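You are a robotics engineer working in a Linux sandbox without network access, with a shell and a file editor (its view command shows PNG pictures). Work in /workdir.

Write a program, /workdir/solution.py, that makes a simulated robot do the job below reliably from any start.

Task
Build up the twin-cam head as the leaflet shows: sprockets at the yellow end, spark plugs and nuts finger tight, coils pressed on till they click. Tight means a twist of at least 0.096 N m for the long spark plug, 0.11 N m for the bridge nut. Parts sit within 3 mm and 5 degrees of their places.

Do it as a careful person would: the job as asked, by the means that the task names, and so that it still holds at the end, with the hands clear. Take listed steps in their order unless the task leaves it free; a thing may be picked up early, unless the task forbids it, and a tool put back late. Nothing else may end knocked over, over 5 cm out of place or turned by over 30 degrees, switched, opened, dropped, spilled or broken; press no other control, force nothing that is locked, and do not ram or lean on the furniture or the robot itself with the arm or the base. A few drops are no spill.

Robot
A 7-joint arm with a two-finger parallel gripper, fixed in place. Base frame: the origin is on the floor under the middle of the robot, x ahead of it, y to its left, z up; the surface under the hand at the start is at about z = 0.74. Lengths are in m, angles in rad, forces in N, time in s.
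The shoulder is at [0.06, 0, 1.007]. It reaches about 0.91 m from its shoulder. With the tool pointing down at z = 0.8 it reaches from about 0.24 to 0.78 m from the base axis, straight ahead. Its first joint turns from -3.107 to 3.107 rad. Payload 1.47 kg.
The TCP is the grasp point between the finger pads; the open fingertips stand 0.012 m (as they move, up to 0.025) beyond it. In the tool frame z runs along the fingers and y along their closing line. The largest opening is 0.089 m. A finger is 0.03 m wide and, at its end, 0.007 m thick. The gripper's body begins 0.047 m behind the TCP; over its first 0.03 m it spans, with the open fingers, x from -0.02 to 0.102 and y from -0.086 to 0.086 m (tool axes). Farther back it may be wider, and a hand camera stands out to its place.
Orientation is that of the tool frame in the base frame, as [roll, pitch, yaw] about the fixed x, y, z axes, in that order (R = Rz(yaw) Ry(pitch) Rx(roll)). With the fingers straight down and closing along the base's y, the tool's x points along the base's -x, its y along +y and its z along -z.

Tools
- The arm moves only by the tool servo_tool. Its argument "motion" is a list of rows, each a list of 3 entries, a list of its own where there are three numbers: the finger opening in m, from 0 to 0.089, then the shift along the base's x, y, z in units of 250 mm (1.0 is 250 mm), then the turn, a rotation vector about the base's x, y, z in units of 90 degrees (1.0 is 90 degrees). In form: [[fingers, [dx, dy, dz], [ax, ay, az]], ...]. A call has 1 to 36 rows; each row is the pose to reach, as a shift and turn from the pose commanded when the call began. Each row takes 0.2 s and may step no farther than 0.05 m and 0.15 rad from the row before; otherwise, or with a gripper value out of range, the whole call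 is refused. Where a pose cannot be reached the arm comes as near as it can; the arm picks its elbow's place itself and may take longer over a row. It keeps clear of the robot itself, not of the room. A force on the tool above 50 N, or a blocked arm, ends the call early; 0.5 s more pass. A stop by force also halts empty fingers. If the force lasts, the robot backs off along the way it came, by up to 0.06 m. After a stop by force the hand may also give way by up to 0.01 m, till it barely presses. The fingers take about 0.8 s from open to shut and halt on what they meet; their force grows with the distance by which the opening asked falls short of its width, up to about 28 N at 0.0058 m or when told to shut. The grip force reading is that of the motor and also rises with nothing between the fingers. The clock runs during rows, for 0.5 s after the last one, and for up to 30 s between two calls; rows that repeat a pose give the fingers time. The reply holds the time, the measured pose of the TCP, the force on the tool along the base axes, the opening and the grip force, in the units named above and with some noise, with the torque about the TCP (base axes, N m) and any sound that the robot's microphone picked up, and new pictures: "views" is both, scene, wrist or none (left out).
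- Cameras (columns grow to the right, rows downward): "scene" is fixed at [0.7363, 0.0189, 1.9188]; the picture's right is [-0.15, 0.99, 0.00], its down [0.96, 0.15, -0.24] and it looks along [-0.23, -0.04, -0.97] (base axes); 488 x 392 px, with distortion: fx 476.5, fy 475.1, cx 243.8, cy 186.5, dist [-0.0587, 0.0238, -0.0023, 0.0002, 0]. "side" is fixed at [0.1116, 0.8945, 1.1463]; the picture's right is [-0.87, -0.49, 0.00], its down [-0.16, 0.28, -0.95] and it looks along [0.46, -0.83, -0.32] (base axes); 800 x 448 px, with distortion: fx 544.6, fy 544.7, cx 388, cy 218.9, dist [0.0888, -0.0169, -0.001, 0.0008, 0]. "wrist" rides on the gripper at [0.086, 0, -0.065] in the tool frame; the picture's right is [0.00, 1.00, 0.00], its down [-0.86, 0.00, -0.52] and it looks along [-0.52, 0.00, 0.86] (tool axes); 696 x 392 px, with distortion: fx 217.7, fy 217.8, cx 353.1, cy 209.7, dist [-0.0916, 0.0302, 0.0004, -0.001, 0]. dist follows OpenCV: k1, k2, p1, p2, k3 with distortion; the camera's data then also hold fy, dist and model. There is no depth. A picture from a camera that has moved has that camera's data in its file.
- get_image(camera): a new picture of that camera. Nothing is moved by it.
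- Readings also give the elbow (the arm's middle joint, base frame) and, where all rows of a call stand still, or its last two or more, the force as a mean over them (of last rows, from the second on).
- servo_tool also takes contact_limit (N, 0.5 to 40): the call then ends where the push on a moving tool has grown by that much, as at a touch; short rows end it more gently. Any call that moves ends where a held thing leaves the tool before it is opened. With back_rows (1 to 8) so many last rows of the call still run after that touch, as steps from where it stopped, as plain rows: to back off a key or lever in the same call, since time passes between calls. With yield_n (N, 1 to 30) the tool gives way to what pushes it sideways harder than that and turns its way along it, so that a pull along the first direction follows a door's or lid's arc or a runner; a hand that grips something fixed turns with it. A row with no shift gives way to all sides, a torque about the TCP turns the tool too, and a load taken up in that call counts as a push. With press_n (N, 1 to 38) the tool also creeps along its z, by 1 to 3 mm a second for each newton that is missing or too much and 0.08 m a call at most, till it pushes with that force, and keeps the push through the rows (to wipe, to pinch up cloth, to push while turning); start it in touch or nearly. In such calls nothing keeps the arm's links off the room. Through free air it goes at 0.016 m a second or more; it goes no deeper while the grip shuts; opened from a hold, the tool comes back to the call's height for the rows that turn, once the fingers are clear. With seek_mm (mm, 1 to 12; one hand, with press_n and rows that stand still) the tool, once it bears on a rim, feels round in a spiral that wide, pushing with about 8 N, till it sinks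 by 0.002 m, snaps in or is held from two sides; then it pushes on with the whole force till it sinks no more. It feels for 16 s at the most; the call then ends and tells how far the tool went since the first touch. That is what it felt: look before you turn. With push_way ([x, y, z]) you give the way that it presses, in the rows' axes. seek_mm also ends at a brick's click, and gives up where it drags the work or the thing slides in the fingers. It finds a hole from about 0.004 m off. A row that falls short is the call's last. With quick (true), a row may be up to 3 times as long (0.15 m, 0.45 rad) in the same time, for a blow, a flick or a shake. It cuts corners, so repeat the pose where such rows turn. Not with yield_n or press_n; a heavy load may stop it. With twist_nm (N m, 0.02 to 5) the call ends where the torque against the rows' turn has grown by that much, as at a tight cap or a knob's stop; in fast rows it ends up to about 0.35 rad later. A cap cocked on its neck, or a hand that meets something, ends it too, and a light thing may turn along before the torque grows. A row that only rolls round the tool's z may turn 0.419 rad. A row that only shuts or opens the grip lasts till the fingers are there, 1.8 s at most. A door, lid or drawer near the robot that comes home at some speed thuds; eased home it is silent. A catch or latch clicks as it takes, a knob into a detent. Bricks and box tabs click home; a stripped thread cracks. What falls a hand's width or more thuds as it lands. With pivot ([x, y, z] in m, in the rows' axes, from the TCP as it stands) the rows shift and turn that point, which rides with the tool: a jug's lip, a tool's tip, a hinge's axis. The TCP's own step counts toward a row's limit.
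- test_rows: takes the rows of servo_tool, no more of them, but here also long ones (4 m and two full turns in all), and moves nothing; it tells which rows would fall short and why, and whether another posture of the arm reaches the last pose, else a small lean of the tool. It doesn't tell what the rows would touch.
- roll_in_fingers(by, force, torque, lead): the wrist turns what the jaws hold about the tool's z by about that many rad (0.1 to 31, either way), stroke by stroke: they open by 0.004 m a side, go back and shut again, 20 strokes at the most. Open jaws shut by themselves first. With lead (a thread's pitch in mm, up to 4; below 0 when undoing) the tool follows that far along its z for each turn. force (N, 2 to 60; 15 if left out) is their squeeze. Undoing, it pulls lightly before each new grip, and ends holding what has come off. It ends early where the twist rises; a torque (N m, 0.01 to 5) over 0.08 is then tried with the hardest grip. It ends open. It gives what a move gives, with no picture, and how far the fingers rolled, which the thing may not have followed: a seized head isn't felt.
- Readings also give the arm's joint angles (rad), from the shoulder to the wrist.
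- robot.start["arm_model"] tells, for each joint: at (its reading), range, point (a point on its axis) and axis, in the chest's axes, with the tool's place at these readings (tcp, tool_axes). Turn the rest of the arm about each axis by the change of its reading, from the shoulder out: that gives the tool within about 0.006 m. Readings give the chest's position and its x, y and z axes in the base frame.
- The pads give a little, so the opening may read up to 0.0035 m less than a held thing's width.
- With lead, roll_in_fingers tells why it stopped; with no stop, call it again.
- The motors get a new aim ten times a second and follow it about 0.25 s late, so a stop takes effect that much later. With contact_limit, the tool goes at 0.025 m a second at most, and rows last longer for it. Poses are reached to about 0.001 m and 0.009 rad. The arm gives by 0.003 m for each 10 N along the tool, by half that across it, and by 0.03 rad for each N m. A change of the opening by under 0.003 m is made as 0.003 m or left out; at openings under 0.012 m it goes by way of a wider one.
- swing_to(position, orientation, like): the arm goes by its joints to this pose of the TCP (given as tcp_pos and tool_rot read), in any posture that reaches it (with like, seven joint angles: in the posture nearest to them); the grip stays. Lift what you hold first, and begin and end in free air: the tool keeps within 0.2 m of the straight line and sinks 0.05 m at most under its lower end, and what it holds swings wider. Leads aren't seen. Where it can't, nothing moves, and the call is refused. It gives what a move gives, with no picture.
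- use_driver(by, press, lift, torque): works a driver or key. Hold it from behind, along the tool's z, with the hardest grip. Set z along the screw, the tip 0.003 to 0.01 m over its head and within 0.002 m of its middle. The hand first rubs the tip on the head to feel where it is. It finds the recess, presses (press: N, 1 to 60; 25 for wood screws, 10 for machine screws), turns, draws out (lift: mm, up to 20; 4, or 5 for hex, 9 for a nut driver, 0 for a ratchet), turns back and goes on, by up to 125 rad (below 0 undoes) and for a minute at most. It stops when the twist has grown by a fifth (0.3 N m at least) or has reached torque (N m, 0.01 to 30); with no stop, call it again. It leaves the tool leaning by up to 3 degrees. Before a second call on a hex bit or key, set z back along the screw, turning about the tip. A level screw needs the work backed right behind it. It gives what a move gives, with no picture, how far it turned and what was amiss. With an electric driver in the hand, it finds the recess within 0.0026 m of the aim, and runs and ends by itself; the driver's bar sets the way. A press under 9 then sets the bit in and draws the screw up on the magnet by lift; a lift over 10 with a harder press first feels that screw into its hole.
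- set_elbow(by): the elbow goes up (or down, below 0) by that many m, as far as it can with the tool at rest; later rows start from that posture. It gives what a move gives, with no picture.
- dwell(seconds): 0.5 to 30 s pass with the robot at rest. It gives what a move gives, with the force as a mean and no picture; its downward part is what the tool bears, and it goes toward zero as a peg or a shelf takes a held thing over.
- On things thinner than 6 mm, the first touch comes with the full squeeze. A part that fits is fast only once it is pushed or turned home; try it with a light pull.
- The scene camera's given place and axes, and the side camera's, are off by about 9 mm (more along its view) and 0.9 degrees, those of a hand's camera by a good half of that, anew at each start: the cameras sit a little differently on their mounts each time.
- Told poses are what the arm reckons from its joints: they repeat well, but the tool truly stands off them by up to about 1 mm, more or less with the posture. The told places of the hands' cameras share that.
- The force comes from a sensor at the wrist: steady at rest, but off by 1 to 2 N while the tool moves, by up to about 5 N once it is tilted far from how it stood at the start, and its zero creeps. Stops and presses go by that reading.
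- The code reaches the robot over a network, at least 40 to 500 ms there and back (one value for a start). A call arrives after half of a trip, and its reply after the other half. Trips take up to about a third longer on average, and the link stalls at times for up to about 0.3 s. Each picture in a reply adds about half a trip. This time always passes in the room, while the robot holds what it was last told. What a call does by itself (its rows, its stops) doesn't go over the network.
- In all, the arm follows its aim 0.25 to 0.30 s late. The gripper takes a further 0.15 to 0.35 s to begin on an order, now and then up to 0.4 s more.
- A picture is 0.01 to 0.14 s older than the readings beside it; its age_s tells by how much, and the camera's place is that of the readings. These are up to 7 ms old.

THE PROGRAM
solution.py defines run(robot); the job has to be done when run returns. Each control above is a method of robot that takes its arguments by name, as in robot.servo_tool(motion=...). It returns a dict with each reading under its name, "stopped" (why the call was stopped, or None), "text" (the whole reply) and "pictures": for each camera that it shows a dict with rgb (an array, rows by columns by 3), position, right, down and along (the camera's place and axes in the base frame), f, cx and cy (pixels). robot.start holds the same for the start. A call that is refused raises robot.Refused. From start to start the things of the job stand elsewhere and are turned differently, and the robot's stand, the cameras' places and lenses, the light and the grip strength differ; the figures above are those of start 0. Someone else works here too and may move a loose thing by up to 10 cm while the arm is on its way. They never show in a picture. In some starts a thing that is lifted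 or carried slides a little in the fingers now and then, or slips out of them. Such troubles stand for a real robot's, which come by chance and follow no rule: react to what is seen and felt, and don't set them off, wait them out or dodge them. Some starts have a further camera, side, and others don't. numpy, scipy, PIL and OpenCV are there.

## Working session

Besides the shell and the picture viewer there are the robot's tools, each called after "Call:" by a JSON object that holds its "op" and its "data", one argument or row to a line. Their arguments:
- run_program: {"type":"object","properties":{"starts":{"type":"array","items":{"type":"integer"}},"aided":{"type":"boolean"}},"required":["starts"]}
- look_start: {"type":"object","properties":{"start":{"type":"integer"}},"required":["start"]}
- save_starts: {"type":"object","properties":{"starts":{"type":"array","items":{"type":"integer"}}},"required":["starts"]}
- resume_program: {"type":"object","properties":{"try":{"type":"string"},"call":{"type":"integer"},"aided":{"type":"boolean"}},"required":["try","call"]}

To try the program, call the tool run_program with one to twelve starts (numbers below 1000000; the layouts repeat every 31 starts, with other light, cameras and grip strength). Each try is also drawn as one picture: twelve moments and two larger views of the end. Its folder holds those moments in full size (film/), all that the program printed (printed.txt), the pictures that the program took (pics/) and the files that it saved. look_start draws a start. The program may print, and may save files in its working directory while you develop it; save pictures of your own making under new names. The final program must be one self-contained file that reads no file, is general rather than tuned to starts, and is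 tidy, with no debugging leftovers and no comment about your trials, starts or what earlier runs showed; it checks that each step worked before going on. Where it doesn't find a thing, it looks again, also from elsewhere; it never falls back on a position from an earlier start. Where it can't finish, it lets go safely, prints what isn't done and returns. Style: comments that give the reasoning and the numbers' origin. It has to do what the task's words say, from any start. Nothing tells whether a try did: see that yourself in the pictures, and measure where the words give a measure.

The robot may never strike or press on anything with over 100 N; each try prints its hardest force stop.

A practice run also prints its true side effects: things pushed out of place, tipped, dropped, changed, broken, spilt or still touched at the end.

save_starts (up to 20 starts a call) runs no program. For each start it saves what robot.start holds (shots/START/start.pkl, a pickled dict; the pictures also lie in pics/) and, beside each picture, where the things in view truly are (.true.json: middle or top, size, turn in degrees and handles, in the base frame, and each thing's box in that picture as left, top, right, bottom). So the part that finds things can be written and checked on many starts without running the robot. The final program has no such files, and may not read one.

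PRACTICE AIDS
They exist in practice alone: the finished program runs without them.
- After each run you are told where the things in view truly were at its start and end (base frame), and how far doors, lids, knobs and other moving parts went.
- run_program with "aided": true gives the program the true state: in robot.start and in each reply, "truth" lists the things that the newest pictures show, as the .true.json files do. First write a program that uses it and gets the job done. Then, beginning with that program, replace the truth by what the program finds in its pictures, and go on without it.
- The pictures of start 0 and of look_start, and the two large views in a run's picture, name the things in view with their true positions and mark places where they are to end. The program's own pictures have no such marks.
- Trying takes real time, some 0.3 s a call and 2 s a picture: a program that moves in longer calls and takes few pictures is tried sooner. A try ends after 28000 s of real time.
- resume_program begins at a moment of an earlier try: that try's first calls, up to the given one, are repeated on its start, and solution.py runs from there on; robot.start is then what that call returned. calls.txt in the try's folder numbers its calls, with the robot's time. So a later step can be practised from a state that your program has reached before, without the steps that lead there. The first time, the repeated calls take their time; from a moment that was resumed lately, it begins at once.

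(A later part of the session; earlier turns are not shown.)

```bash
cd /workdir && cat src/e_bench.py src/e_finder.py
```

```text
# ---------------------------------------------------------------- the bench: what lies where, and how to get there

def aimed(point, direction, range_, roll):
    """The tool pose whose camera looks at the point from the given direction."""
    camera = pose(point + range_ * direction)
    right = unit(np.cross(outward(camera), direction))
    camera[:3, :3] = np.c_[right, np.cross(-direction, right), -direction]
    return camera @ turn(Z, roll) @ inv(CAMERA)


def widened(cells, radius):
    size = 2 * round(radius / Plan.CELL) + 1
    return cv2.dilate(cells, cv2.getStructuringElement(cv2.MORPH_ELLIPSE, (size, size)))


class Bench:
    def __init__(self, arm):
        self.arm = arm
        self.table = 0.74           # as told, till the head's deck has been measured
        self.head = None
        self.things = []            # all but the head and the thing in the hand
        self.carried = None         # points on the thing in the hand, in the tool frame
        self.plan = self.mat = None

    def obstacles(self, but=None):
        return [solid for thing in self.things + [self.head] if thing not in (but, None) for solid in thing.solids]

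    def loose(self, part):
        return [thing for thing in self.things if thing.part is part and not thing.seat]

    def on(self, seat):
        return next((thing for thing in self.things if thing.seat is seat), None)

    def is_clear(self, path, margin):
        points = np.vstack([*hand_points(round(self.arm.gap / MM))] + ([] if self.carried is None else [self.carried]))[::3]
        solids = self.obstacles() + [box((0, 2000), (-2000, 2000), (0, self.table / MM))]
        return all(distance(apply(T, points), solids, margin).min() >= margin for T in path)

    def travel(self, target):
        """Goes the direct way where that is short and clear, else up, across by the joints, and down."""
        arm = self.arm
        direct = arc(arm.tool, target)
        wandered = max(abs(arm.reply["joint angles"][k]) for k in (2, 4)) > 1       # both are 0 with the elbow upright
        if apart(arm.tool, target) < 0.22 and not wandered and not any(map(overreach, direct)) and self.is_clear(direct, 0.012):
            with suppress(Short):
                return arm.move(*direct)
        # At 0.29 m over the table all but the leaflet is passed; go higher till that is too.
        for height in self.table + np.arange(0.29, 0.46, 0.04):
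            up, down = climb(arm.tool, height), climb(target, height)[::-1]
            if self.is_clear(arc(up[-1], down[0]), 0.03):
                break
        arm.rise(height)
        arm.swing(down[0])
        if len(down) > 1:
            arm.move(*down[1:], speed=0.15)

    def relief(self, but=None):
        """How high (m over the table) things stand on each cell of the plan."""
        points = skin(self.obstacles(but), 0.003)
        tops = np.zeros(self.plan.shape, np.float32)
        np.maximum.at(tops, self.plan.cells(points), points[:, 2] - self.table)
        return widened(tops, Plan.CELL)

    def sunk(self, points, tops):
        """By how much the points would have to rise to rest on the relief."""
        return np.max(tops[self.plan.cells(points)] + self.table - points[:, 2])

    def route(self, start, goal, tops):
        """The way over the table along which a fall does least harm: over open mat, and onto the head from its nearest side."""
        step = 6
        radius = norm(self.plan.grid - SHOULDER[:2], axis=-1)
        risk = (1 + 100 * widened(tops, 0.025) + 30 * np.maximum(widened(tops, 0.11) - 0.07, 0)
                + 20 * widened(np.float32(~self.mat), 0.06) + 10 * ((radius < 0.3) | (radius > 0.68)))[::step, ::step]
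        index = np.arange(risk.size).reshape(risk.shape)
        pairs = [(index[1:], index[:-1], 1), (index[:, 1:], index[:, :-1], 1),
                 (index[1:, 1:], index[:-1, :-1], 2 ** 0.5), (index[1:, :-1], index[:-1, 1:], 2 ** 0.5)]
        a, b, length = np.hstack([np.broadcast_arrays(a.ravel(), b.ravel(), length) for a, b, length in pairs])
        a, b = a.astype(int), b.astype(int)
        graph = sparse.csr_matrix((length * (risk.flat[a] + risk.flat[b]), (a, b)), (risk.size, risk.size))
        first, last = index[tuple(cells // step for cells in self.plan.cells(np.array([start, goal])))]
        toward_goal = dijkstra(graph, directed=False, indices=last, return_predecessors=True)[1]
        nodes = [first]
        while nodes[-1] != last:
            nodes.append(toward_goal[nodes[-1]])
        corners = ndimage.gaussian_filter1d(self.plan.grid[::step, ::step].reshape(-1, 2)[nodes], 1.5, axis=0, mode="nearest")
        return np.vstack([start[:2], corners[2:-2], goal[:2]])

    def carry(self, target):
        """Takes the held thing to the pose just over whatever is beneath, so that it has not far to fall if it slips.

        Returns a picture from there."""
        arm, tops = self.arm, self.relief()
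        start, centre = arm.tool, self.carried.mean(0)
        corners = self.route(apply(start, centre), apply(target, centre), tops)
        run = np.r_[0, np.cumsum(norm(np.diff(corners, axis=0), axis=1))] + 1e-9 * np.arange(len(corners))
        turning = abs(twist(target) - twist(start)) + norm(spin(*map(untwisted, (start, target))))
        shares = np.linspace(0, 1, int(max(run[-1] / 0.028, turning / 0.1)) + 2)
        tops, points = widened(tops, 0.01), np.vstack([*hand_points(round(arm.gap / MM)), self.carried])
        path, heights = [], []
        for share in shares:
            x, y = (np.interp(share * run[-1], run, corners[:, k]) for k in (0, 1))
            T = blend(start, target, share, np.arctan2(y - SHOULDER[1], x - SHOULDER[0]))
            T[:3, 3] += (x, y, self.table) - apply(T, centre)
            path.append(T)
            heights.append(T[2, 3] + self.sunk(apply(T, points), tops) + 0.014)
        heights[0], heights[-1] = max(heights[0], start[2, 3]), max(heights[-1], target[2, 3])
        # The arm cuts corners, so each rise is kept for a step longer and left by a slope.
        reach = np.abs(shares[:, None] - shares) * (len(shares) - 1)
        heights = np.max(heights - 0.045 * np.maximum(reach - 1, 0), axis=1)
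        path = [within_reach(raised(T, (height - T[2, 3]) / MM)) for T, height in zip(path, heights)]
        with suppress(Short):
            arm.move(*climb(start, heights[0]), speed=0.15)
            return arm.move(*path, target, look=True)
        self.travel(target)
        return arm.look()

    def look_at(self, point, wanted=Z, range_=0.19):
        """A picture of the point, from as near the wanted direction as there is reach, room and a free line of sight."""
        self.arm.open(OPEN)
        directions = [Z] + [np.array([np.sin(t) * np.cos(a), np.sin(t) * np.sin(a), np.cos(t)])
                            for t in np.array([14, 28, 42]) * DEG for a in np.arange(12) * 30 * DEG]
        options = sorted(product(directions, (1, 1.25, 1.5, 1.9), (0, 1, -1)),
                         key=lambda o: norm(o[0] - unit(wanted)) + 0.7 * o[1] + 0.1 * abs(o[2]))
        for direction, farther, roll in options:
            T = aimed(point, direction, range_ * farther, roll)
            sight = point + direction * np.arange(0.045, range_, 0.01)[:, None]
            if in_reach(T) and distance(sight, self.obstacles()).min() > 0.006 and self.is_clear([T], 0.025):
                self.travel(T)
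                return self.arm.look()
        raise Trouble("there is no place to look from")

    def sweep(self, offset=0):
        """Pictures of the whole table, from two arcs round the robot; the hand stays above the leaflet's top."""
        self.arm.open(OPEN)
        side = 1 if self.arm.tool[1, 3] > 0 else -1
        views = []
        for radius, lean, bearings in ((0.58, 0, (56, 28, 0, -28, -56)), (0.48, 14, (-60, -30, 0, 30, 60))):
            for angle in (side * np.array(bearings) + offset) * DEG:
                out = np.array([np.cos(angle), np.sin(angle), 0])
                camera = (SHOULDER + radius * out) * (1, 1, 0) + (self.table + 0.41) * Z
                self.travel(aimed(camera, unit(Z + np.tan(lean * DEG) * out), 0, 0))
                views.append(self.arm.look())
        return views

    def lay_out(self, views):
        """The plan of the table, and the mat in it: the convex hull of the largest green area."""
        self.plan = Plan(views, self.table, (0.05, -0.9), (1.15, 0.9))
        green = cv2.morphologyEx((self.plan.layer("green", 0) > 0.6).astype(np.uint8), cv2.MORPH_OPEN, np.ones((5, 5), np.uint8))
        outlines = cv2.findContours(green, cv2.RETR_EXTERNAL, cv2.CHAIN_APPROX_SIMPLE)[0]
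        if not outlines:
            raise Trouble("the table is not in sight")
        self.mat = cv2.fillConvexPoly(0 * green, cv2.convexHull(max(outlines, key=cv2.contourArea)), 1) > 0

    def find_head(self, views):
        """The head's pose from the one picture that shows it best: that does not need the pictures to agree."""
        matches = [match for view in views
                   for match in Plan([view], self.table, view.camera[:2, 3] - 0.3, view.camera[:2, 3] + 0.3).match(HEAD, most=1)]
        if not matches:
            raise Trouble("the head is not in sight")
        return max(matches, key=lambda match: match[0])[1]

    def calibrate(self, far_views):
        """Learns how the camera sits by turning the hand over the head, whose bores make a fine target."""
        arm, T = self.arm, self.find_head(far_views)
        self.head = Thing(HEAD, T)
        views = []
        for angle in np.array([135, 45, -45, -135]) * DEG:
            self.travel(pose(T[:3, 3] + 0.13 * Z, Z * (bearing(T) + angle)) @ DOWN)
            views.append(arm.look())
        # The mount is off by up to a centimetre, too much for edges: first make each picture's own match agree.
        bores = np.c_[BORES, np.zeros(8)] * MM
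        seen = [(view, view.project(apply(found @ turn(Z, np.pi * (found[:3, 0] @ T[:3, 0] < 0)), bores))) for view in views
                for _, found in Plan([view], self.table, T[:2, 3] - 0.16, T[:2, 3] + 0.16).match(HEAD, most=1)]

        def moved(x):
            return nudged(T, np.r_[x[6:8], 0, 0, 0, x[8]])

        x = least_squares(lambda x: np.concatenate([x / np.repeat([0.004, 0.008, 0.03], 3)] + [
            (view.project(apply(moved(x), bores), nudged(view.told, x[:6])) - uv).ravel() / 3 for view, uv in seen]),
            np.zeros(9), loss="soft_l1", x_scale=0.01).x
        arm.eye.error = x[:6]
        T, _ = fit(HEAD, moved(x), views, start=5, calibrate=True)
        # With upright fingers a high camera looks just like a low deck; pictures with a leaning hand tell them apart.
        for roll in (-1.6, 0, 1.6):
            self.travel(aimed(T[:3, 3], Z, 0.22, roll))
            views.append(arm.look())
        views += [view for view in far_views if norm((view.camera[:3, 3] - T[:3, 3])[:2]) < 0.3]
        arm.eye.doubt = 0.004
        T, share = fit(HEAD, T, views, loose=(5, 5, 10, 0, 0, 3), start=4, calibrate=True)
        self.table = T[2, 3] - DECK * MM
        if share < 0.5:
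            raise Trouble("the camera could not be calibrated")
        self.head.pose = self.yellow_end_first(T, far_views)

    def yellow_end_first(self, T, views):
        """The head's pattern is the same both ways round; the yellow patch on one corner's sides decides."""
        faces = [(np.array([(103, y, z) for y in range(-78, -60, 4) for z in range(-40, -14, 4)]) * MM, X),
                 (np.array([(x, -83, z) for x in range(80, 100, 4) for z in range(-40, -14, 4)]) * MM, -Y)]

        def yellow(T):
            return max([0] + [view.colour("brass", view.project(apply(T, points))[None]).mean()
                              for view in views for points, normal in faces
                              if unit(apply(inv(T), view.camera[:3, 3]) - points[0]) @ normal > 0.2])

        ends = [T, T @ turn(Z, np.pi)]
        for end in ends + [None]:
            first, second = sorted(ends, key=yellow, reverse=True)
            if yellow(first) > yellow(second) + 0.3:
                return first
            if end is not None:
                views = views + [self.look_at(apply(end, np.array([0.11, -0.09, -0.02])), end[:3, :3] @ (1, -1, 1.5), 0.25)]
        raise Trouble("the yellow end is not in sight")

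    def take_stock(self, views):
        """Finds every loose thing in the pictures, large ones first, so that their details are not taken for small ones."""
        self.lay_out(views)
        plan, self.things = self.plan, []
        free = self.mat & ~plan.under(self.head.solids, 0.004) & (norm(plan.grid - SHOULDER[:2], axis=-1) < REACH)
        for kind in (LEAFLET, TRAY, CRADLE, RACK):
            taken = plan.under([solid for thing in self.things for solid in thing.solids], 0)
            self.things += [Thing(kind, T) for _, T in plan.match(kind, free & ~taken)[:1]]
        free &= ~plan.under([s for thing in self.things if thing.kind is LEAFLET for s in thing.solids], 0)
        for part, kinds in LOOKS.items():
            matches = []
            for kind in kinds:
                for score, T in plan.match(kind, free):
                    nearest = sorted(views, key=lambda view: apart(view.camera, T))[:4]
                    T, share = fit(kind, T, nearest, axes=Thing(kind, T).level, obstacles=self.obstacles())
                    if part is COIL:
                        T = turned_to_connector(T, nearest)
                    matches.append((score + share * (len(kinds) > 1), Thing(kind, T)))
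            chosen = []
            for _, thing in sorted(matches, key=lambda match: -match[0]):
                core = skin(thing.solids[:1], 0.01)
                if len(chosen) < part.count and all(distance(core, other.solids).min() > -0.003 for other in chosen):
                    chosen.append(thing)
                    free &= ~plan.under(thing.solids, 0.004)
            self.things += chosen

    def survey(self):
        """Where something is not found in the first round of pictures, more are taken from in between."""
        views = []
        for offset in (0, 14, -7):
            with suppress(Trouble):
                views += self.sweep(offset)
                if self.plan is None:
                    self.calibrate(views)
                self.take_stock(views)
                if offset or all(len(self.loose(part)) == part.count for part in LOOKS):
                    return
        raise Missing("the head was not found")


# ---------------------------------------------------------------- looking closely, and looking again

class Finder(Bench):
    def __init__(self, arm):
        super().__init__(arm)
        self.overview = None        # of the head, as it was after the last finished step

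    def is_over_head(self, thing):
        return np.all(np.abs((inv(self.head.pose) @ thing.pose)[:2, 3]) < (0.105, 0.085))

    def is_buried(self, thing):
        return self.is_over_head(thing) and thing.pose[2, 3] < self.head.pose[2, 3] - 0.006

    def look_over(self):
        """A picture of the whole head, aimed short so that the fingers hide none of it. It also shows if the work nudged it."""
        view = self.look_at(self.head.pose[:3, 3] - 0.045 * outward(self.head.pose), range_=0.24)
        T, share = fit(HEAD, self.head.pose, [view], loose=(2, 2, 0.3, 0, 0, 1), obstacles=self.obstacles(self.head), start=3)
        if share > 0.6 and np.abs(apply(T, HEAD.hull) - apply(self.head.pose, HEAD.hull)).max() > 0.0015:
            for thing in self.things:
                if thing.seat:
                    thing.pose = T @ inv(self.head.pose) @ thing.pose
            self.head.pose = T
        return view

    def look_round(self, thing, angles):
        """Pictures from 35 degrees off the vertical, at these angles from the thing's length."""
        range_ = 0.15 + 0.25 * np.ptp(thing.part.hull, axis=0).max()
        first = bearing(thing.pose) if thing.stands else heading(thing.level)
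        return [self.look_at(thing.pose[:3, 3], turn(Z, first + angle * DEG)[:3, :3] @ (0.7, 0, 1), range_) for angle in angles]

    def matched(self, guess, thing, views, start, loose=None):
        """How well the thing's edges match once a guess of it has been moved onto them, and the guess after that."""
        T, share = fit(guess.kind, guess.pose, views, loose, guess.level, self.obstacles(thing), start=start)
        return share, Thing(guess.kind, T)

    def adopt(self, thing, found, views):
        """Takes over what was found, and makes out what edges don't tell: where a sprocket or a connector is."""
        thing.kind, thing.pose = found.kind, found.pose
        if thing.part in CAMSHAFTS:
            thing.pose = turned_to_sprocket(thing.pose, views)
        if thing.part is COIL:
            thing.pose = turned_to_connector(thing.pose, views)
            if thing.stands:
                thing.kind = STANDING_COIL
                for start in (4, 2):
                    thing.pose = self.matched(thing, thing, views, start, (3, 3, 3, 1, 1, 10))[1].pose

    def locate(self, thing):
        """Finds the thing anew, as somebody may have moved it, and returns the close pictures."""
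        views = [self.look_at(thing.pose[:3, 3], range_=0.22 if thing.part in CAMSHAFTS else 0.18)]
        if not thing.kind.stances:
            if thing.kind.loose[2] > 1:     # it may lie on something: look from both sides for its height and slope
                views += self.look_round(thing, (90, -90))
            share, found = self.matched(thing, thing, views, 8)
            if share > 0.6:
                self.adopt(thing, found, views)
                return views
        return self.examine(thing, views)

    def rested(self, thing, tops):
        """The thing lowered onto what is beneath it, at the slope that lets it sink deepest."""
        slopes = (0,) if thing.stands else np.arange(-30, 31, 3) * DEG
        poses = [thing.level @ turn(Y, slope) @ inv(thing.level) @ thing.pose for slope in slopes]
        poses = [raised(T, self.sunk(apply(T, thing.part.hull), tops) / MM) for T in poses]
        return Thing(thing.kind, min(poses, key=lambda T: T[2, 3]))

    def examine(self, thing, views, is_known=True):
        """Looks at the thing from all round, and tries every way in which it may have come to rest.

        Where it is known or seated, it gets some credit. Edges that are not the thing's match by 0.45 at the most,
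        save an empty bore's, which look like a tappet sunk deep into the deck."""
        part, kind = thing.part, FALLEN[thing.part]
        place = next(iter(self.sightings(part, views[:1], thing)), thing)
        views = views + self.look_round(place, (30, 150, -90)[len(views) // 3:])
        tops = self.relief(thing)
        # Without a pattern's match, only a piece of a long thing may have been seen.
        slides = (0, -14, 14, -28, 28) if place is thing and not is_known and part not in (TAPPET, NUT) else (0,)
        guesses = [(0, self.rested(Thing(kind, pose(place.pose[:3, 3], Z * heading(place.level)) @ shift(x) @ stance), tops))
                   for stance in kind.stances for x in slides]
        guesses += [(0, Thing(kind, seen.pose)) for seen in self.sightings(part, views, thing)[:2]] + [(0.1, thing)] * is_known
        guesses += [(0.1, Thing(kind, self.head.pose @ seat.pose)) for seat in self.free_seats(part)
                    if norm((self.head.pose @ seat.pose - thing.pose)[:2, 3]) < 0.02]
        results = [(*self.matched(guess, thing, views, 8), credit) for credit, guess in guesses]
        share, found, credit = max([(0, thing, 0)] + [result for result in results if not self.is_buried(result[1])],
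                                   key=lambda result: result[0] + result[2])
        if share + credit < 0.45 or any(apart(found.pose, other.pose) < 0.008 for other in self.things
                                        if other.part is part and other is not thing):
            raise Gone(thing)
        if part in (TAPPET, NUT, BRIDGE) and found.level[2, 2] > 0.97:
            found = self.flattened(found, thing, views, share, tops)
        if part is TAPPET and (found.stands or not is_known):
            found.pose = turned_to_shim(found.pose, views)
        elif part is TAPPET and found.axis @ thing.axis < 0:
            found.pose = found.pose @ UPSIDE_DOWN
        self.adopt(thing, found, views)
        thing.share = share
        thing.seat = next((seat for seat in self.free_seats(part) if self.sits(thing, seat)), None)
        return views

    def flattened(self, found, thing, views, share, tops):
        """Short edges tell a tilt only to some 7 degrees, so a thing that matches about as well on a face stands on it."""
        if found.part is not BRIDGE and not found.stands:
            return found
        level = found.level
        flat = Thing(found.kind, pose(level[:3, 3], Z * heading(level)) @ inv(level) @ found.pose)
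        depth = self.sunk(apply(flat.pose, flat.part.hull), 0 * tops)
        is_on_table = depth > -0.004
        flat.kind = replace(flat.kind, loose=(5, 5, 0.4 if is_on_table else 3, 0, 0, 3 * (found.part is BRIDGE)))
        flat.pose = raised(flat.pose, is_on_table * depth / MM)
        flat_share, flat = self.matched(flat, thing, views, 3)
        return flat if flat_share > share - 0.1 else found

    def free_seats(self, part):
        return [seat for seat in SEATS if seat.part is part and not self.on(seat)]

    def sits(self, thing, seat):
        """Its bore, studs or bearings hold a thing to its place and let it sink no lower, so this need only tell in from out."""
        goal = self.head.pose @ seat.pose
        off = min(norm(spin(thing.pose, goal @ turn(Z, angle * DEG))) for angle in seat.turns)
        step = (thing.pose - goal)[:3, 3]
        return norm(step[:2]) < 0.003 and -0.005 < step[2] < 0.003 and off < 15 * DEG

    def sightings(self, part, views, near=None):
        """What looks like the part and is not known as something else, the best match first; near a thing, or anywhere in reach.

        It may lie on a fixture, but more likely on the table."""
        if near:
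            centre, radius = near.pose[:2, 3], 0.045
            plan = Plan(views, self.table, centre - 0.2, centre + 0.2)
        else:
            centre, radius = SHOULDER[:2], REACH
            cameras = np.array([view.camera[:2, 3] for view in views])
            plan = Plan(views, self.table, cameras.min(0) - 0.4, cameras.max(0) + 0.4)
        known = [solid for thing in self.things + [self.head] if thing is not near and thing.kind not in (TRAY, CRADLE, RACK)
                 for solid in thing.solids]
        free = ((widened(np.uint8(self.mat), 0.02)[self.plan.cells(plan.grid)] > 0) & ~plan.under(known, 0.002)
                & (norm(plan.grid - centre, axis=-1) < radius))
        matches = [(score - 0.002 * lift, Thing(kind, T)) for kind in LOOKS[part] for lift in (0, 12, 24, 36)
                   for score, T in plan.match(replace(kind, least=0.6 * kind.least), free, lift, most=4)]
        found = []
        for _, thing in sorted(matches, key=lambda match: -match[0]):
            if all(thing.kind is not other.kind or norm((thing.pose - other.pose)[:2, 3]) > 0.02 for other in found):
                found.append(thing)
        return found

    def changes(self, part):
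        """What has come onto the head since its last overview: grey on grey shows only against the older picture."""
        centre, view = self.head.pose[:2, 3], self.look_over()
        plans = [Plan([v], self.table, centre - 0.16, centre + 0.16) for v in (self.overview, view)]
        change = 0
        for colour in ("light", "blue"):
            old, new = (np.log(plan.layer(colour, DECK) + 0.05) for plan in plans)
            new -= np.median(new - old)
            change = np.maximum(change, np.maximum(new - widened(old, Plan.CELL), -widened(-old, Plan.CELL) - new))
        labels, count = ndimage.label(widened(np.uint8(change > 0.2), 0.004))
        blobs = sorted((plans[0].grid[labels == i + 1] for i in range(count)), key=len, reverse=True)
        tops, things = self.relief(), []
        for blob in blobs[:3]:
            middle, (length, width), angle = cv2.minAreaRect(np.float32(blob / MM))
            # The blob lies where the line of sight meets the deck; the thing, where that line comes down on something.
            ray = np.linspace(view.camera[:3, 3], (*np.multiply(middle, MM), self.table + DECK * MM), 120)
            ray = np.vstack([ray, ray[1:] + ray[-1] - ray[0]])
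            point = ray[np.argmax(ray[:, 2] < self.table + tops[self.plan.cells(ray)] + 0.01)]
            things += [Thing(FALLEN[part], pose(point, Z * (angle + 90 * (width > length)) * DEG) @ FALLEN[part].stances[0])]
        return things

    def suspects(self, part, last):
        """Rounds of looking for where a missing thing may be, from the likeliest place on."""
        def round_the_head():
            corners = [apply(self.head.pose, np.array([x, y, -DECK]) * MM) for x, y in product(both(130), both(110))]
            return [self.look_at(at, unit(at - self.head.pose[:3, 3]) + 1.5 * Z, 0.28) for at in corners]

        if last and self.is_over_head(last):
            yield lambda: [self.rested(last, self.relief())]
            yield lambda: self.changes(part)
        if last:
            yield lambda: self.sightings(part, [self.look_at(np.r_[last.pose[:2, 3], self.table], range_=0.33)])
        yield lambda: self.sightings(part, self.sweep())
        yield lambda: self.changes(part)
        yield lambda: self.sightings(part, round_the_head())
        yield lambda: self.sightings(part, self.sweep(14))

    def search(self, part, last=None):
        """Looks for a missing thing, given how it was last seen; tells whether it turned up.

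        In the open a thing's edges match by 0.6 or more. Less will do only if nothing better is seen anywhere."""
        examined, doubtful = [], []
        for look in self.suspects(part, last):
            suspects = []
            with suppress(Trouble):
                suspects = [thing for thing in look() if all(apart(thing.pose, T) > 0.008 for T in examined)]
            for thing in suspects[:3]:
                examined.append(thing.pose)
                self.things.append(thing)
                with suppress(Trouble):
                    self.examine(thing, [self.look_at(thing.pose[:3, 3], range_=0.2)], is_known=False)
                    if thing.share > 0.57:
                        return True
                    doubtful.append(thing)
                self.things.remove(thing)
        self.things += sorted(doubtful, key=lambda thing: thing.share)[-1:]
        return bool(doubtful)
```

```bash
cd /workdir && cat src/f_grips.py
```

```text
# ---------------------------------------------------------------- grips

SLOPES = {INLET: 6, EXHAUST: 6, COIL: 3, PLUG: -4.5}       # degrees, lying on the table: one end is thicker


@dataclass
class Grip:
    tool: np.ndarray        # in the thing's frame
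    width: float            # mm between the pads
    spare: float            # mm by which the fingers stand wider on their way down
    cost: float
    mounts: bool            # fit to mount the thing with; the others only serve to turn it or lay it handier


def grips_for(thing):
    """The ways to hold a thing. Leaning the hand reaches farther or clears a neighbour, and so costs a little."""
    level = inv(thing.pose) @ thing.level
    right_way_up = level[2, 2] > 0.9

    def family(point, width, yaws, pitches=(0,), rolls=(0,), depth=0, off=0, spare=10, cost=0.0, mounts=False, frame=level):
        """The fingertips' middle comes to the point, then goes on by depth, and by off toward the camera's side."""
        return [Grip(frame @ shift(*point) @ turn(Z, yaw * DEG) @ DOWN @ turn(X, roll * DEG) @ shift(z=depth)
                     @ turn(Y, pitch * DEG) @ shift(x=off, z=-TIP), width, spare,
                     cost + abs(pitch - pitches[0]) / 30 + abs(roll) / 20, mounts)
                for yaw, pitch, roll in product(yaws, pitches, rolls)]

    part, ends, leans = thing.part, (0, 180), (0, 15, -15, 30, -30)
    if part in (TAPPET, NUT):               # one that has rolled against a wall can still be pinched by the fingers' edge
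        point, width, off = ((0, 0, -3), 27, 9) if part is TAPPET else ((0, 0, -1.5), 15, 12)
        pinches = [grip for sign, pitches in ((1, (0, 15, 30, 45, 56)), (-1, (0, -12, -22, -32))) for grip in
                   family(point, width, ROUND, pitches, off=off * sign, spare=14, cost=4)]
    if part is TAPPET and thing.stands:     # 12 mm of it stay above the deck
        return (family((0, 0, 3.5), 28, ROUND, mounts=right_way_up) + family((0, 0, 1), 28, ROUND, leans + (22,))
                + family((0, 0, -1), 28, ROUND, (38, 45, 52, 58), off=6, cost=1.3)
                + family((0, 0, 6), 28, ROUND, spare=6, cost=3) + pinches)
    if part is TAPPET:                      # across its round, or else by its ends, only to get it into the open
        return (family((0, 0, 0), 28, ends, leans + (45,), leans, depth=4) + family((0, 0, 0), 26, (90, -90), leans)
                + pinches)
    if part is NUT and thing.stands:        # to turn it over, near the fingers' corner that ends lowest
        return family((0, 0, -1), 14, ROUND, mounts=right_way_up) + pinches + [
            grip for pitch in leans + (45,) for grip in
            family((0, 0, abs(pitch) / 15 - 4), 14 if right_way_up else 16, ROUND, (pitch,), off=np.copysign(10, pitch), cost=0.5 + abs(pitch) / 30)]
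    if part is NUT:
        return [grip for off, pitches in ((10, (0, 15, 30)), (-10, (0, -15)), (0, (0,))) for yaws, width in ((ends, 16), ((90, -90), 12))
                for grip in family((0, 0, -4), width, yaws, pitches, (0, 10, -10), off=off)] + pinches
    if part is PLUG and thing.stands:       # by the ceramic
        return (family((0, 0, 1), 11, ROUND, spare=12, mounts=True)
                + family((0, 0, 6), 11, ROUND, leans[1:], spare=12, cost=2, mounts=True))
    if part is BRIDGE and thing.stands:     # on its end, from the side that is to come up
        return family((0, 0, 4), 18, ends, (45, -45, 52, -52), frame=pose())
    if part is BRIDGE:
        middle, width = (1.5 * level[2, 1], 25) if abs(level[2, 2]) < 0.5 else (0, 18)
        return ([grip for x in (0, -20, 20) for grip in
                 family((x, middle, -1), width, ends, (0, 15, -15, 30), cost=abs(x) / 30, mounts=right_way_up)]
                + [grip for x in [0] + both(25, 45, 68) for grip in
                   family((x, middle, 4), width, ends, leans + (45, -45, 38, -38), cost=abs(x) / 30)]
                # Leaning across it tips it by as much, and it falls back when it is let go.
                + [grip for x in (0, -25, 25) for grip in
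                   family((x, middle, 1), width + 2, ends, leans, both(10, 18), spare=12, cost=1.5 + abs(x) / 30)])
    if part in CAMSHAFTS:
        # By the shaft between the middle lobes, where the fingers just fit as long as they stand square to it.
        # Else they take it across the lobes, near its centre of mass, which lies toward the sprocket.
        return (family((0, 0, 0), 18.4, ends, rolls=range(-30, 31, 10), depth=8, spare=34, mounts=True)
                + [grip for x, (spare, depth) in product((22, 40, 58), ((20, 8), (8, 4))) for grip in
                   family((x, 3.5, 0), 37, ends, leans + (38, -38, 45, -45, 52, -52), [0] + both(11, 21), depth, spare=spare,
                          frame=pose(), cost=2.7 - spare / 10 + abs(x - (40 if part is INLET else 22)) / 12)])
    if thing.stands:                        # a coil: by the flats of its head
        return family((0, 0, 29), 32, ends, leans, spare=12, mounts=True)
    # A lying coil or plug is taken with the hand leaning over its top end, so that it leans as much once the thing stands.
    # Any place along it will do to shift it, the nearer to its centre of mass the better.
    width, places, depth = (21.5, (-20, -14, -27), -1) if part is COIL else (11, (6, 10), -6)
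    others = {5: 22, 17: 22, -10: 21.5, -25: 21.5, -40: 21.5} if part is COIL else {12: 11, 24: 11, -12: 18, 34: 11, -38: 15}
    return ([grip for x in places for grip in family((x, 0, 0), width, (180,), (46, 38, 54), leans, depth=depth, spare=12,
                                                     cost=abs(x - places[0]) / 20, mounts=True)]
            + [grip for (rank, x), spare in product(enumerate(others), (12, 6)) for grip in
               family((x, 0, 0), others[x], ends, leans + (45,), leans, depth=2, spare=spare, cost=rank / 2 + (12 - spare) / 2)])


class Planner(Finder):
    """Chooses grips and places for which there is reach and room."""

    def room(self, tool, gap, solids, back=0):
        """The hand's least distance from the solids, at the pose and back along its axis, and how crowded it is."""
        points = np.vstack([apply(tool, np.vstack(hand_points(round(gap)))), arm_points(tool)])
        if points[:, 2].min() < self.table + 0.001:
            return -1, 0
        points = np.vstack([points - tool[:3, 2] * mm * MM for mm in np.linspace(0, back, 1 + back // 20)])
        gaps = distance(points[points[:, 2] < self.table + 0.3], solids, 0.012)
        return gaps.min(), np.sqrt(np.sum((1 - gaps / 0.012) ** 4)) / 4

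    def ranked(self, options, solids, least, back=0):
        """Of (cost, tool pose, gap in mm, anything), the last items of those in reach that leave room: the handiest first."""
        queue = [(cost + 0.15 * abs(twist(tool)), i, False) for i, (cost, tool, _, _) in enumerate(options)
                 if in_reach(tool) and in_reach(raised(tool, 40)) and in_reach(tool @ shift(z=-60))]
        heapq.heapify(queue)
        while queue:
            cost, i, is_checked = heapq.heappop(queue)
            if is_checked:
                yield options[i][3]
                continue
            gap, crowding = self.room(*options[i][1:3], solids, back)
            if gap >= least * MM:
                heapq.heappush(queue, (cost + crowding, i, True))

    def picks(self, thing, grips):
        """The grips that the thing can be taken in where it lies; one like a grip that has been tried comes later."""
        tools = [thing.pose @ grip.tool for grip in grips]
        options = [(grip.cost + sum(apart(tool, T) < 0.01 and norm(spin(tool, T)) < 0.3 for T in thing.tried),
                    tool, grip.width + grip.spare, grip) for grip, tool in zip(grips, tools)]
        return self.ranked(options, self.obstacles(thing) + thing.solids, 1, back=60)

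    def way_onto(self, seat, grip, thing=None):
        """The best of the seat's equal poses for a thing held in this grip."""
        poses = [seat.pose @ turn(Z, angle * DEG) for angle in seat.turns]
        options = [(norm(spin(T, seat.pose)) * (1 if seat.part is COIL else 0), self.head.pose @ T @ grip.tool,
                    grip.width + seat.release, self.head.pose @ T) for T in poses]
        options = [option for option in options if in_reach(raised(option[1], seat.entry + 12))]
        return next(self.ranked(options, self.obstacles(thing), -2.5, back=40), None)

    def mounting_grip(self, thing, seat):
        grips = [grip for grip in grips_for(thing) if grip.mounts]
        return next((grip for grip in self.picks(thing, grips) if self.way_onto(seat, grip, thing) is not None), None)

    def righting(self, thing, grip):
        """How to hold the thing for setting it down: its pose over the table, and the angle still missing to upright.

        It is turned about the closing line (a camshaft about its length) as far as the hand can lean before it meets
        the table. What is left within about 35 degrees of a rest falls the remaining way by itself. A bridge that
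        lies wrong is stood on its end first, where it can be taken across its other faces."""
        part, T = thing.part, inv(thing.level) @ thing.pose
        hinge = X if part in CAMSHAFTS else T[:3, :3] @ grip.tool[:3, 1]
        slope = turn(Y, -SLOPES.get(part, 0) * DEG * (not thing.stands))
        angles = np.arange(-100, 101) * DEG if part not in (PLUG, COIL) else np.zeros(1)
        ups = Rotation.from_rotvec(np.outer(angles, hinge)).as_matrix() @ T[:3, :3]
        missing = np.arccos(np.clip(ups[:, 2, 2], -1, 1)) * (len(angles) > 1)
        if part is BRIDGE and T[2, 2] < 0.5 and not thing.stands:       # on its end it topples from 6 degrees on
            missing = np.where(np.abs(ups[:, 2, 0]) > np.cos(0.6 * DEG), 0, 1 + np.abs(angles))
        ups = slope[2, :3] @ ups
        hand = apply(grip.tool, np.vstack(hand_points(round(grip.width + grip.spare))))
        lowest = (ups @ part.hull.T).min(1)
        falls = np.maximum(lowest - (ups @ hand.T).min(1) + 0.0015, 0)
        feasible = (falls < 0.003) & (ups @ grip.tool[:3, 2] < -0.48)
        if not feasible.any():
            return None, np.pi
        best = np.argmin(np.where(feasible, missing, 9))
        return raised(slope @ turn(hinge, angles[best]) @ T, (falls[best] - lowest[best]) / MM), missing[best]

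    def open_mat(self, but):
        """How far each cell of the plan is from the nearest thing, or from the mat's rim."""
        taken = (widened(np.uint8(~self.mat), 0.02) > 0) | self.plan.under(self.obstacles(but), 0)
        return cv2.distanceTransform(np.uint8(~taken), cv2.DIST_L2, 3) * Plan.CELL

    def way_aside(self, thing, grip, seat):
        """Where to put a thing down: on open mat, near by, clear of all else, and so that it can be taken again."""
        held, missing = self.righting(thing, grip)
        if held is None:
            return None
        solids, free = self.obstacles(thing), self.open_mat(thing)
        facing = heading(held @ grip.tool @ DOWN)
        yaws = np.arange(-135, 136, 15) * DEG
        turned = np.array([turn(Z, yaw - facing) @ held for yaw in yaws])
        wanted = 0.07 if missing > 0.1 or held[2, 3] > 0.04 else 0.04       # what may topple needs more room
        goals = []
        for radius, angle in product(range(340, 761, 30), range(-66, 67, 3)):
            place = pose(SHOULDER * (1, 1, 0) + self.table * Z, Z * angle * DEG) @ shift(x=radius)
            for yaw, goal in zip(yaws, place @ turned):
                margin = free[self.plan.cells(apply(goal, thing.part.hull[::3]))].min()
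                if margin > 0.018:
                    cost = apart(goal, thing.pose) + 2 * abs(radius - 520) * MM + 8 * max(wanted - margin, 0) + abs(yaw) / 50
                    is_old_place = any(apart(goal, T) < 0.05 for T in thing.tried + [thing.pose])
                    goals.append((cost + 0.2 * is_old_place, goal))
        goals.sort(key=lambda goal: goal[0])
        handy = (goal for _, goal in goals
                 if any(self.ranked([(0, goal @ grip.tool, grip.width + grip.spare, True)], solids, 8, back=60)))
        for goal in islice(handy, 60):
            there = Thing(thing.kind, goal)
            if missing > 0.1 or (any(self.picks(there, grips_for(there))) if there.stands and there.part is BRIDGE
                                 else self.mounting_grip(there, seat)):
                return goal
        return None

    def moving_grip(self, thing, seat):
        """A grip to turn the thing upright with or to lay it handier, and the place for that."""
        grips = [replace(grip, cost=grip.cost + self.righting(thing, grip)[1] / (10 * DEG)) for grip in grips_for(thing)]
        for grip in islice(self.picks(thing, grips), 6):
            goal = self.way_aside(thing, grip, seat)
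            if goal is not None:
                return grip, goal
        return None, None

    def way_to_shove(self, thing):
        """For a thing too near something else for any grip: the path on which the shut fingers push it toward open mat.

        They push through its middle, so that it goes about straight; it is looked at again afterwards anyway."""
        solids, free = self.obstacles(thing), np.minimum(self.open_mat(thing), 0.05)
        hull = apply(thing.pose, thing.part.hull)
        middle = np.r_[thing.pose[:2, 3], max(hull[:, 2].min() + 0.003, thing.pose[2, 3] - 0.005)]
        nearest = min(distance(hull, solids).min(), 0) - 0.002
        options = []
        for angle in np.arange(0, 360, 15) * DEG:
            way = turn(Z, angle)[:3, 0]
            lengths = takewhile(lambda s: distance(hull + s * way, solids).min() > nearest, np.arange(1, 13) * 0.01)
            gain, length = max([(0, 0)] + [(np.mean(free[self.plan.cells(hull + s * way)] - free[self.plan.cells(hull)]) - s / 20, s)
                                           for s in lengths])
            for yaw, pitch, roll in product((0, 90, 180, 270), [0] + both(18, 35, 50), [0] + both(20)) if gain > 0.002 else ():
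                tool = turn(Z, angle + yaw * DEG) @ DOWN @ turn(X, roll * DEG) @ turn(Y, pitch * DEG)
                tips = apply(tool, np.array(list(product(both(15), both(8), [TIP]))) * MM)
                tool[:3, 3] = middle - tips[tips[:, 2] < tips[:, 2].min() + 0.001].mean(0)
                fingers = placed(tool, [box((-15, 15), (-11.5, 11.5), (TIP - 42, TIP))])
                behind = next(s for s in np.arange(0.01, 0.3, 0.004) if distance(hull + s * way, fingers).min() > 0.002)
                path = [pose(s * way) @ tool for s in np.linspace(-behind, length + 0.004 - behind, 5)]
                cost = (abs(pitch) + abs(roll)) / 50 - gain / 0.01 + sum(apart(path[0], T) < 0.02 for T in thing.tried)
                options.append((cost, path[0], 0, path))
        for path in self.ranked(options, solids + thing.solids, 1, back=60):
            if all(in_reach(T) and self.room(T, 0, solids, back=40)[0] > 0.001 for T in path):
                return path
        raise Trouble(f"there is no way to take the {thing.kind.name}")
```

```bash
cd /workdir && cat src/g_job.py
```

```text
# ---------------------------------------------------------------- the job

class Builder(Planner):
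    def __init__(self, arm):
        super().__init__(arm)
        self.held = self.grip = None        # the thing keeps the pose that it was taken from
        self.lost = None                    # as it was last seen

    def choose(self, seat):
        """The thing to go for: one that lies on the head, else the nearest that can go straight to the seat."""
        if not self.loose(seat.part) and not self.search(seat.part):
            raise Missing(f"no {seat.part.name} is to be seen")
        things = sorted(self.loose(seat.part), key=lambda thing: apart(thing.pose, self.head.pose @ seat.pose))
        for suits in (self.is_over_head, lambda thing: self.mounting_grip(thing, seat),
                      lambda thing: any(self.picks(thing, grips_for(thing))), lambda thing: True):
            for thing in filter(suits, things):
                return thing
        return None

    def take(self, thing, grip, views):
        arm, opening = self.arm, (grip.width + grip.spare) * MM
        self.travel(thing.pose @ grip.tool @ shift(z=-60))
        arm.open(opening)
        view = arm.look()
        thing.tried.append(thing.pose @ grip.tool)
        if self.matched(thing, thing, [view], 3)[0] > 0.3:
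            thing.pose = self.matched(thing, thing, views + [view], 2)[1].pose
        elif len(thing.tried) == 1 and not thing.kind.stances:
            raise Trouble(f"the {thing.kind.name} has been moved")
        tool = thing.pose @ grip.tool
        arm.move(tool @ shift(z=-45), speed=0.1)
        if arm.feel(tool):
            if apply(inv(arm.tool), tool[:3, 3])[2] > 0.0015:
                raise Trouble(f"the fingers touched something beside the {thing.kind.name}")
            grip = replace(grip, tool=grip.tool @ shift(z=-2))      # they only brushed what it lies on
            tool = thing.pose @ grip.tool
        arm.settle(tool)
        arm.shut()
        gap = arm.gap / MM
        if abs(gap - grip.width) > 3:
            arm.open(opening)
            raise Gone(thing) if gap < 4 else Trouble(f"the fingers shut to {gap:.0f} mm on the {thing.kind.name}")
        self.things.remove(thing)
        self.hold(thing, grip)
        # What has slid while it was drawn out may still stick in its rack, and would drag that along.
        self.check_grip(arm.move(*climb(tool, tool[2, 3] + 0.014 + self.depth_in_holder(tool)), speed=0.15, look=True))
        if thing.part is PLUG and arm.gap / MM < gap - 1:
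            raise Trouble("the spark plug has slid down to its terminal")

    def depth_in_holder(self, tool):
        """In a rack or cradle the held thing lies below their tops."""
        return np.clip(self.sunk(apply(tool, self.carried), self.relief()), 0, 0.045)

    def hold(self, thing, grip):
        self.held, self.grip = thing, grip
        slides = (0, PLUG_SLIDE) if thing.part is PLUG else (0,)
        self.carried = np.vstack([apply(inv(grip.tool) @ shift(z=-mm), thing.part.hull) for mm in slides])

    def let_go(self, by, T):
        thing = self.held
        thing.kind, thing.pose = FALLEN[thing.part], T
        self.things.append(thing)
        self.held = self.carried = None
        self.arm.open(min(self.arm.gap + by * MM, OPEN))
        return thing

    def put_down(self, goal):
        tool = goal @ self.grip.tool
        self.carry(raised(tool, 12 + self.depth_in_holder(tool) / MM))
        self.arm.feel(raised(tool, -4), force=4)
        self.let_go(self.grip.spare, goal)
        self.arm.back_off()

    def shove(self, thing):
        arm, path = self.arm, self.way_to_shove(thing)
        thing.tried.append(path[0])
        self.travel(path[0] @ shift(z=-60))
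        arm.open(0.0)
        if not arm.feel(path[0]):
            arm.feel(path[-1], force=8)
            thing.kind, thing.pose = FALLEN[thing.part], pose((arm.tool - path[0])[:3, 3]) @ thing.pose
        arm.move(arm.tool @ shift(z=-60), speed=0.08)
        arm.back_off()

    def check_grip(self, view):
        """Things may slide between the pads: downward, round the closing line, and a camshaft round its length.

        One picture tells that to about 2 mm and 3 degrees, unless the fingers hide too much; the rest is left to the touch."""
        tool, kind = self.arm.tool, FALLEN[self.held.part]
        if kind.part in (PLUG, TAPPET, NUT):
            return
        pads, T = tool @ shift(z=TIP - 8), tool @ inv(self.grip.tool)
        rolls = kind.part in CAMSHAFTS and self.grip.mounts
        guesses = [raised(T, -mm) for mm in range(-5, 31 if kind.part is COIL else 11, 5)]
        guesses += [pads @ turn(Y, angle * DEG) @ inv(pads) @ T for angle in both(6, 12)]
        guesses += [T @ turn(X, angle * DEG) for angle in both(25) * rolls]
        _, unmoved = fit(kind, T, [view], loose=(0.7, 0.5, 0.7, 0, 1, 0), axes=pads, start=2)
        found, share = max((fit(kind, guess, [view], loose=(3, 0.5, 3, 8 * rolls, 5, 0), axes=pads, start=5)
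                            for guess in guesses), key=lambda result: result[1])
        is_clearly_better = share > max(unmoved + (0.04 if rolls else 0.2), 0.55)
        if is_clearly_better and (apart(found, T) > 0.002 or norm(spin(found, T)) > 3 * DEG):
            self.hold(self.held, replace(self.grip, tool=inv(found) @ tool))

    def insert(self, seat):
        """Lowers the held thing onto its seat by touch; where it stops on a rim, the hand feels round for the way in."""
        arm, T = self.arm, self.way_onto(seat, self.grip)
        if T is None:
            raise Trouble("there is no room for the hand at the seat")
        self.check_grip(self.carry(raised(T @ self.grip.tool, seat.entry + 10)))
        goal = T @ self.grip.tool
        arm.move(raised(goal, seat.entry + 6), speed=0.08)
        arm.feel(raised(goal, seat.entry + 3), raised(goal, -6))
        if arm.tool[2, 3] - goal[2, 3] > min(2, seat.entry / 2) * MM:
            arm.stay(2, press_n=8, seek_mm=4, push_way=[0, 0, -1])
            arm.feel(raised(arm.tool, -6 - (arm.tool[2, 3] - goal[2, 3]) / MM))
        height = (arm.tool[2, 3] - goal[2, 3]) / MM
        if not -5 < height < max(2.5, seat.entry / 2):
            arm.move(raised(arm.tool, seat.entry + 12 - height), speed=0.08)
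            raise Trouble(f"the {seat.part.name} stops {height:.0f} mm from its seat")
        if seat.part is NUT:        # it sits loosely on the stud's tip till its thread has caught
            self.held.rolled = np.clip(2.6 - twist(arm.tool), 0.2, 2)
            arm.send(arm.rows_along([arm.tool @ turn(Z, self.held.rolled)], 0.1)[1:], arm.tool, press_n=3)
        felt = arm.tool @ inv(self.grip.tool)
        self.let_go(seat.release, pose((*felt[:2, 3], T[2, 3]), Z * heading(T))).seat = seat

    def bring(self, seat):
        """Puts a thing on the seat or, if it lies badly for that, turns it or lays it handier."""
        thing = self.choose(seat)
        if thing is None:           # the search found it in a seat
            return
        views = self.locate(thing)
        if thing.seat:
            return
        grip = self.mounting_grip(thing, seat)
        if grip:
            self.take(thing, grip, views)
            return self.insert(seat)
        grip, goal = self.moving_grip(thing, seat)
        if grip:
            self.take(thing, grip, views)
            return self.put_down(goal)
        self.shove(thing)

    def free_sector(self, thing, centre, gap, offsets):
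        """The longest stroke round the centre that meets nothing: the hand's offset from it, and the twists at both ends.

        Beside a sprocket the fingers' corners pass only if the nut sits off their middle."""
        twists, solids, strokes = np.arange(-152, 153, 4) * DEG, self.obstacles(thing), []
        for offset in offsets:
            clear = [self.room(centre @ turn(Z, a - twist(centre)) @ shift(x=offset), gap, solids)[0] > -0.0005 for a in twists]
            strokes += [(offset, *ends) for ends in twists[np.flatnonzero(np.diff(np.r_[0, clear, 0])).reshape(-1, 2) - (0, 1)]]
        if not strokes:
            raise Trouble("there is no room to turn the fingers")
        return max(strokes, key=lambda s: s[2] - s[1] - abs(s[1] + s[2]) / 200 - abs(s[0]) / 10)

    def screw(self, thing):
        """Runs a plug or nut down its thread in long strokes; the last 2 rad are rolled slowly, till the twist is reached."""
        arm, grip = self.arm, grips_for(Thing(thing.part, pose()))[0]
        torque, turns = THREADS[thing.part]
        length, gap = 2 * np.pi * turns, grip.width + 6
        top = pose((*thing.pose[:2, 3], (self.head.pose @ thing.seat.pose @ grip.tool)[2, 3])) @ DOWN

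        def at(angle, rolled, offset=0):
            return raised(top, -min(rolled, length) * PITCH / (2 * np.pi)) @ turn(Z, angle - twist(top)) @ shift(x=offset)

        sectors = [self.free_sector(thing, at(0, length), gap, offsets) for offsets in ((0,), (0, 4, -4))]
        start = at(np.mean(sectors[0][1:]), thing.rolled)
        if apart(arm.tool, start) > 0.005 or arm.tool[2, 2] > -0.995:
            arm.back_off()
            self.travel(raised(start, 50))
            arm.open((gap + 2) * MM)
            if arm.feel(start):
                raise Trouble(f"the fingers touched something beside the {thing.kind.name}")
        origin = arm.tool
        while thing.rolled < 1.7 * length:
            is_quick = thing.rolled < length - 2.7
            offset, low, high = sectors[int(is_quick)]
            now = twist(origin)
            first = low + (now - low) % (np.pi / 3)     # the pads meet a nut's flats again
            if high - first < 0.7:
                first = low
            stroke = np.clip(high - first, 0.12, length - 2 - thing.rolled if is_quick else 9)
            back = [at(a, thing.rolled, offset) for a in np.linspace(now, first, int(abs(now - first) / 0.4) + 2)[1:]]
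            poses, openings = [origin] + back + back[-1:], [gap * MM] * (len(back) + 2)
            if is_quick:
                ahead = [at(first + a, thing.rolled + a, offset) for a in np.linspace(0, stroke, int(stroke / 0.4) + 2)]
                stopped = arm.send(poses + ahead + ahead[-1:], origin, openings + [0] * (len(ahead) + 1), quick=True)
                # The thread now holds the hand, so what it misses its pose by is not sag, and must not be made up for.
                origin, thing.rolled = ahead[-1], thing.rolled + stroke
                # The arm gives by 0.15 mm for each N across it, so the push along the closing line tells how far it is off.
                top[:3, 3] += origin[:3, 1] * (origin[:3, 1] @ arm.reply["wrist_force"]) * 0.15 * MM / 2
            else:
                arm.send(poses, origin, openings, quick=True)
                stopped = arm.call("roll_in_fingers", by=float(stroke if stroke < 2.7 else 12), lead=PITCH, torque=torque)
                origin, arm.opening = arm.tool, arm.gap
                thing.rolled += float(arm.reply.get("fingers rolled", 0))
                if stopped and "torque" in stopped:
                    thing.pose = raised(self.head.pose @ thing.seat.pose, -turns * PITCH)
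                    return
            if arm.gap < 0.007:
                raise Gone(thing)
            if stopped and is_quick:
                raise Trouble(stopped)
        raise Trouble("the thread does not come tight")

    def line_up(self, coil):
        """Turns the coil on its plug, by the flats of its head, till the connector points the right way.

        Pictures tell its yaw only to 4 degrees, but it comes out of the pads true to 1, so it is turned at least once."""
        arm, goal = self.arm, self.head.pose @ coil.seat.pose
        for _ in range(4):
            views = [self.look_at(apply(goal, 0.03 * Z), goal[:3, :3] @ way, 0.17) for way in ((0.6, 0.5, 1), (0.6, -0.5, 1))]
            share, found = self.matched(Thing(STANDING_COIL, coil.pose), coil, views, 4)
            if share < 0.3:
                return self.confirm(coil)
            self.adopt(coil, found, views)
            off = wrapped(heading(coil.pose) - heading(goal))
            if coil.is_squared and abs(off) < 6 * DEG:
                return
            # Pads that meet its corners would not turn it, so they have to meet its flats.
            tools = [goal @ turn(Z, off) @ grip.tool for grip in grips_for(coil) if grip.cost == 0]
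            strokes = [(tool, tool @ turn(Z, np.clip(twist(tool) + off, -2.6, 2.6) - twist(tool))) for tool in tools]
            tool, end = min(strokes, key=lambda stroke: max(abs(twist(T)) for T in stroke))
            self.travel(raised(tool, 45))
            arm.open(0.046)
            if arm.feel(tool):
                raise Trouble("the fingers touched the coil's top")
            arm.open(0.0)
            arm.move(*arc(arm.tool, end))
            arm.settle(end)
            coil.pose, coil.is_squared = arm.tool @ inv(tool) @ goal @ turn(Z, off), True
            arm.open(0.046)
            arm.back_off()
        raise Trouble("the coil does not line up")

    def press_on(self, coil):
        """Presses the coil home with the shut fingertips, no harder than it takes: pads on its sides would slide."""
        arm = self.arm
        top = pose(apply(self.head.pose @ coil.seat.pose, (47 + TIP) * MM * Z), Z * bearing(coil.pose)) @ DOWN
        self.travel(raised(top, 30))
        arm.open(0.0)
        arm.feel(raised(top, -6))
        arm.heard = ""
        for force in (15, 23, 31, 38):
            arm.stay(6, press_n=force)
            coil.has_clicked = "snap" in arm.heard or "click" in arm.heard
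            if coil.has_clicked:
                return arm.back_off()
        raise Trouble("the coil does not click")

    def confirm(self, thing):
        """Looks whether a thing that was let go on its seat sits there, the right way up."""
        seat = thing.seat
        views = [self.look_over()] + self.look_round(thing, (90,))
        share, found = self.matched(thing, thing, views, 4, (2, 2, 3, 0, 0, 1))
        if thing.part is TAPPET:
            found.pose = turned_to_shim(found.pose, views)
        if thing.part in CAMSHAFTS:
            found.pose = turned_to_sprocket(found.pose, views)
        if share < 0.4 or not self.sits(found, seat):
            thing.seat = None
            self.examine(thing, views)
            if thing.seat is not seat:
                raise Trouble(f"the {thing.kind.name} does not sit")
        return views[0]

    def finish(self, thing):
        if thing.part in THREADS:
            self.screw(thing)
        self.arm.back_off()
        if thing.part is COIL:
            self.line_up(thing)
            if not thing.has_clicked:
                self.press_on(thing)
                self.line_up(thing)
        self.overview = self.look_over() if thing.part in (PLUG, NUT, COIL) else self.confirm(thing)

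    def free_hand(self):
        """After trouble: a thing that is still held goes back to where it came from, and the hand draws clear."""
        arm = self.arm
        if self.held and arm.holding:
            return self.put_down(self.held.pose)
        if self.held:
            self.lost = Thing(FALLEN[self.held.part], arm.tool @ inv(self.grip.tool))
            self.held = self.carried = None
        if arm.opening == 0:
            arm.open(min(arm.gap + 0.008, OPEN))
        if not self.is_clear([arm.tool], 0.015):
            arm.back_off()

    def fill(self, seat):
        """Tells whether the seat came to be filled. What goes missing is looked for at once, as it may lie in the way."""
        went_well = True
        for _ in range(14):
            try:
                if not went_well:
                    self.free_hand()
                went_well = True
                if self.lost:
                    lost, self.lost = self.lost, None
                    self.search(lost.part, lost)
                if not self.on(seat):
                    self.bring(seat)
                if self.on(seat):
                    self.finish(self.on(seat))
                    return True
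            except Trouble as trouble:
                print(f"{seat.part.name}: {trouble}")
                went_well = False
                if isinstance(trouble, Gone):
                    self.things.remove(trouble.thing)
                    self.lost = trouble.thing
        return False

    def withdraw(self):
        """Lets go of whatever is held, no higher than on what is beneath it, and takes the hand up."""
        with suppress(Trouble):
            self.free_hand()
        with suppress(Trouble):
            if self.held and self.arm.holding:
                self.arm.feel(raised(self.arm.tool, (self.table - self.arm.tool[2, 3]) / MM), force=4)
                self.let_go(10, self.arm.tool @ inv(self.grip.tool))
        with suppress(Trouble):
            self.arm.rise(self.table + 0.3)


def run(robot):
    builder, undone = Builder(Arm(robot)), list(SEATS)
    try:
        builder.survey()
        builder.overview = builder.look_over()
        while undone and builder.fill(undone[0]):
            undone.pop(0)
    except Exception as reason:         # whatever went wrong, the hand has to end safe
        print(reason)
    builder.withdraw()
    print("Not done: " + ", ".join(seat.part.name for seat in undone) if undone else "The head is built up.")
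```

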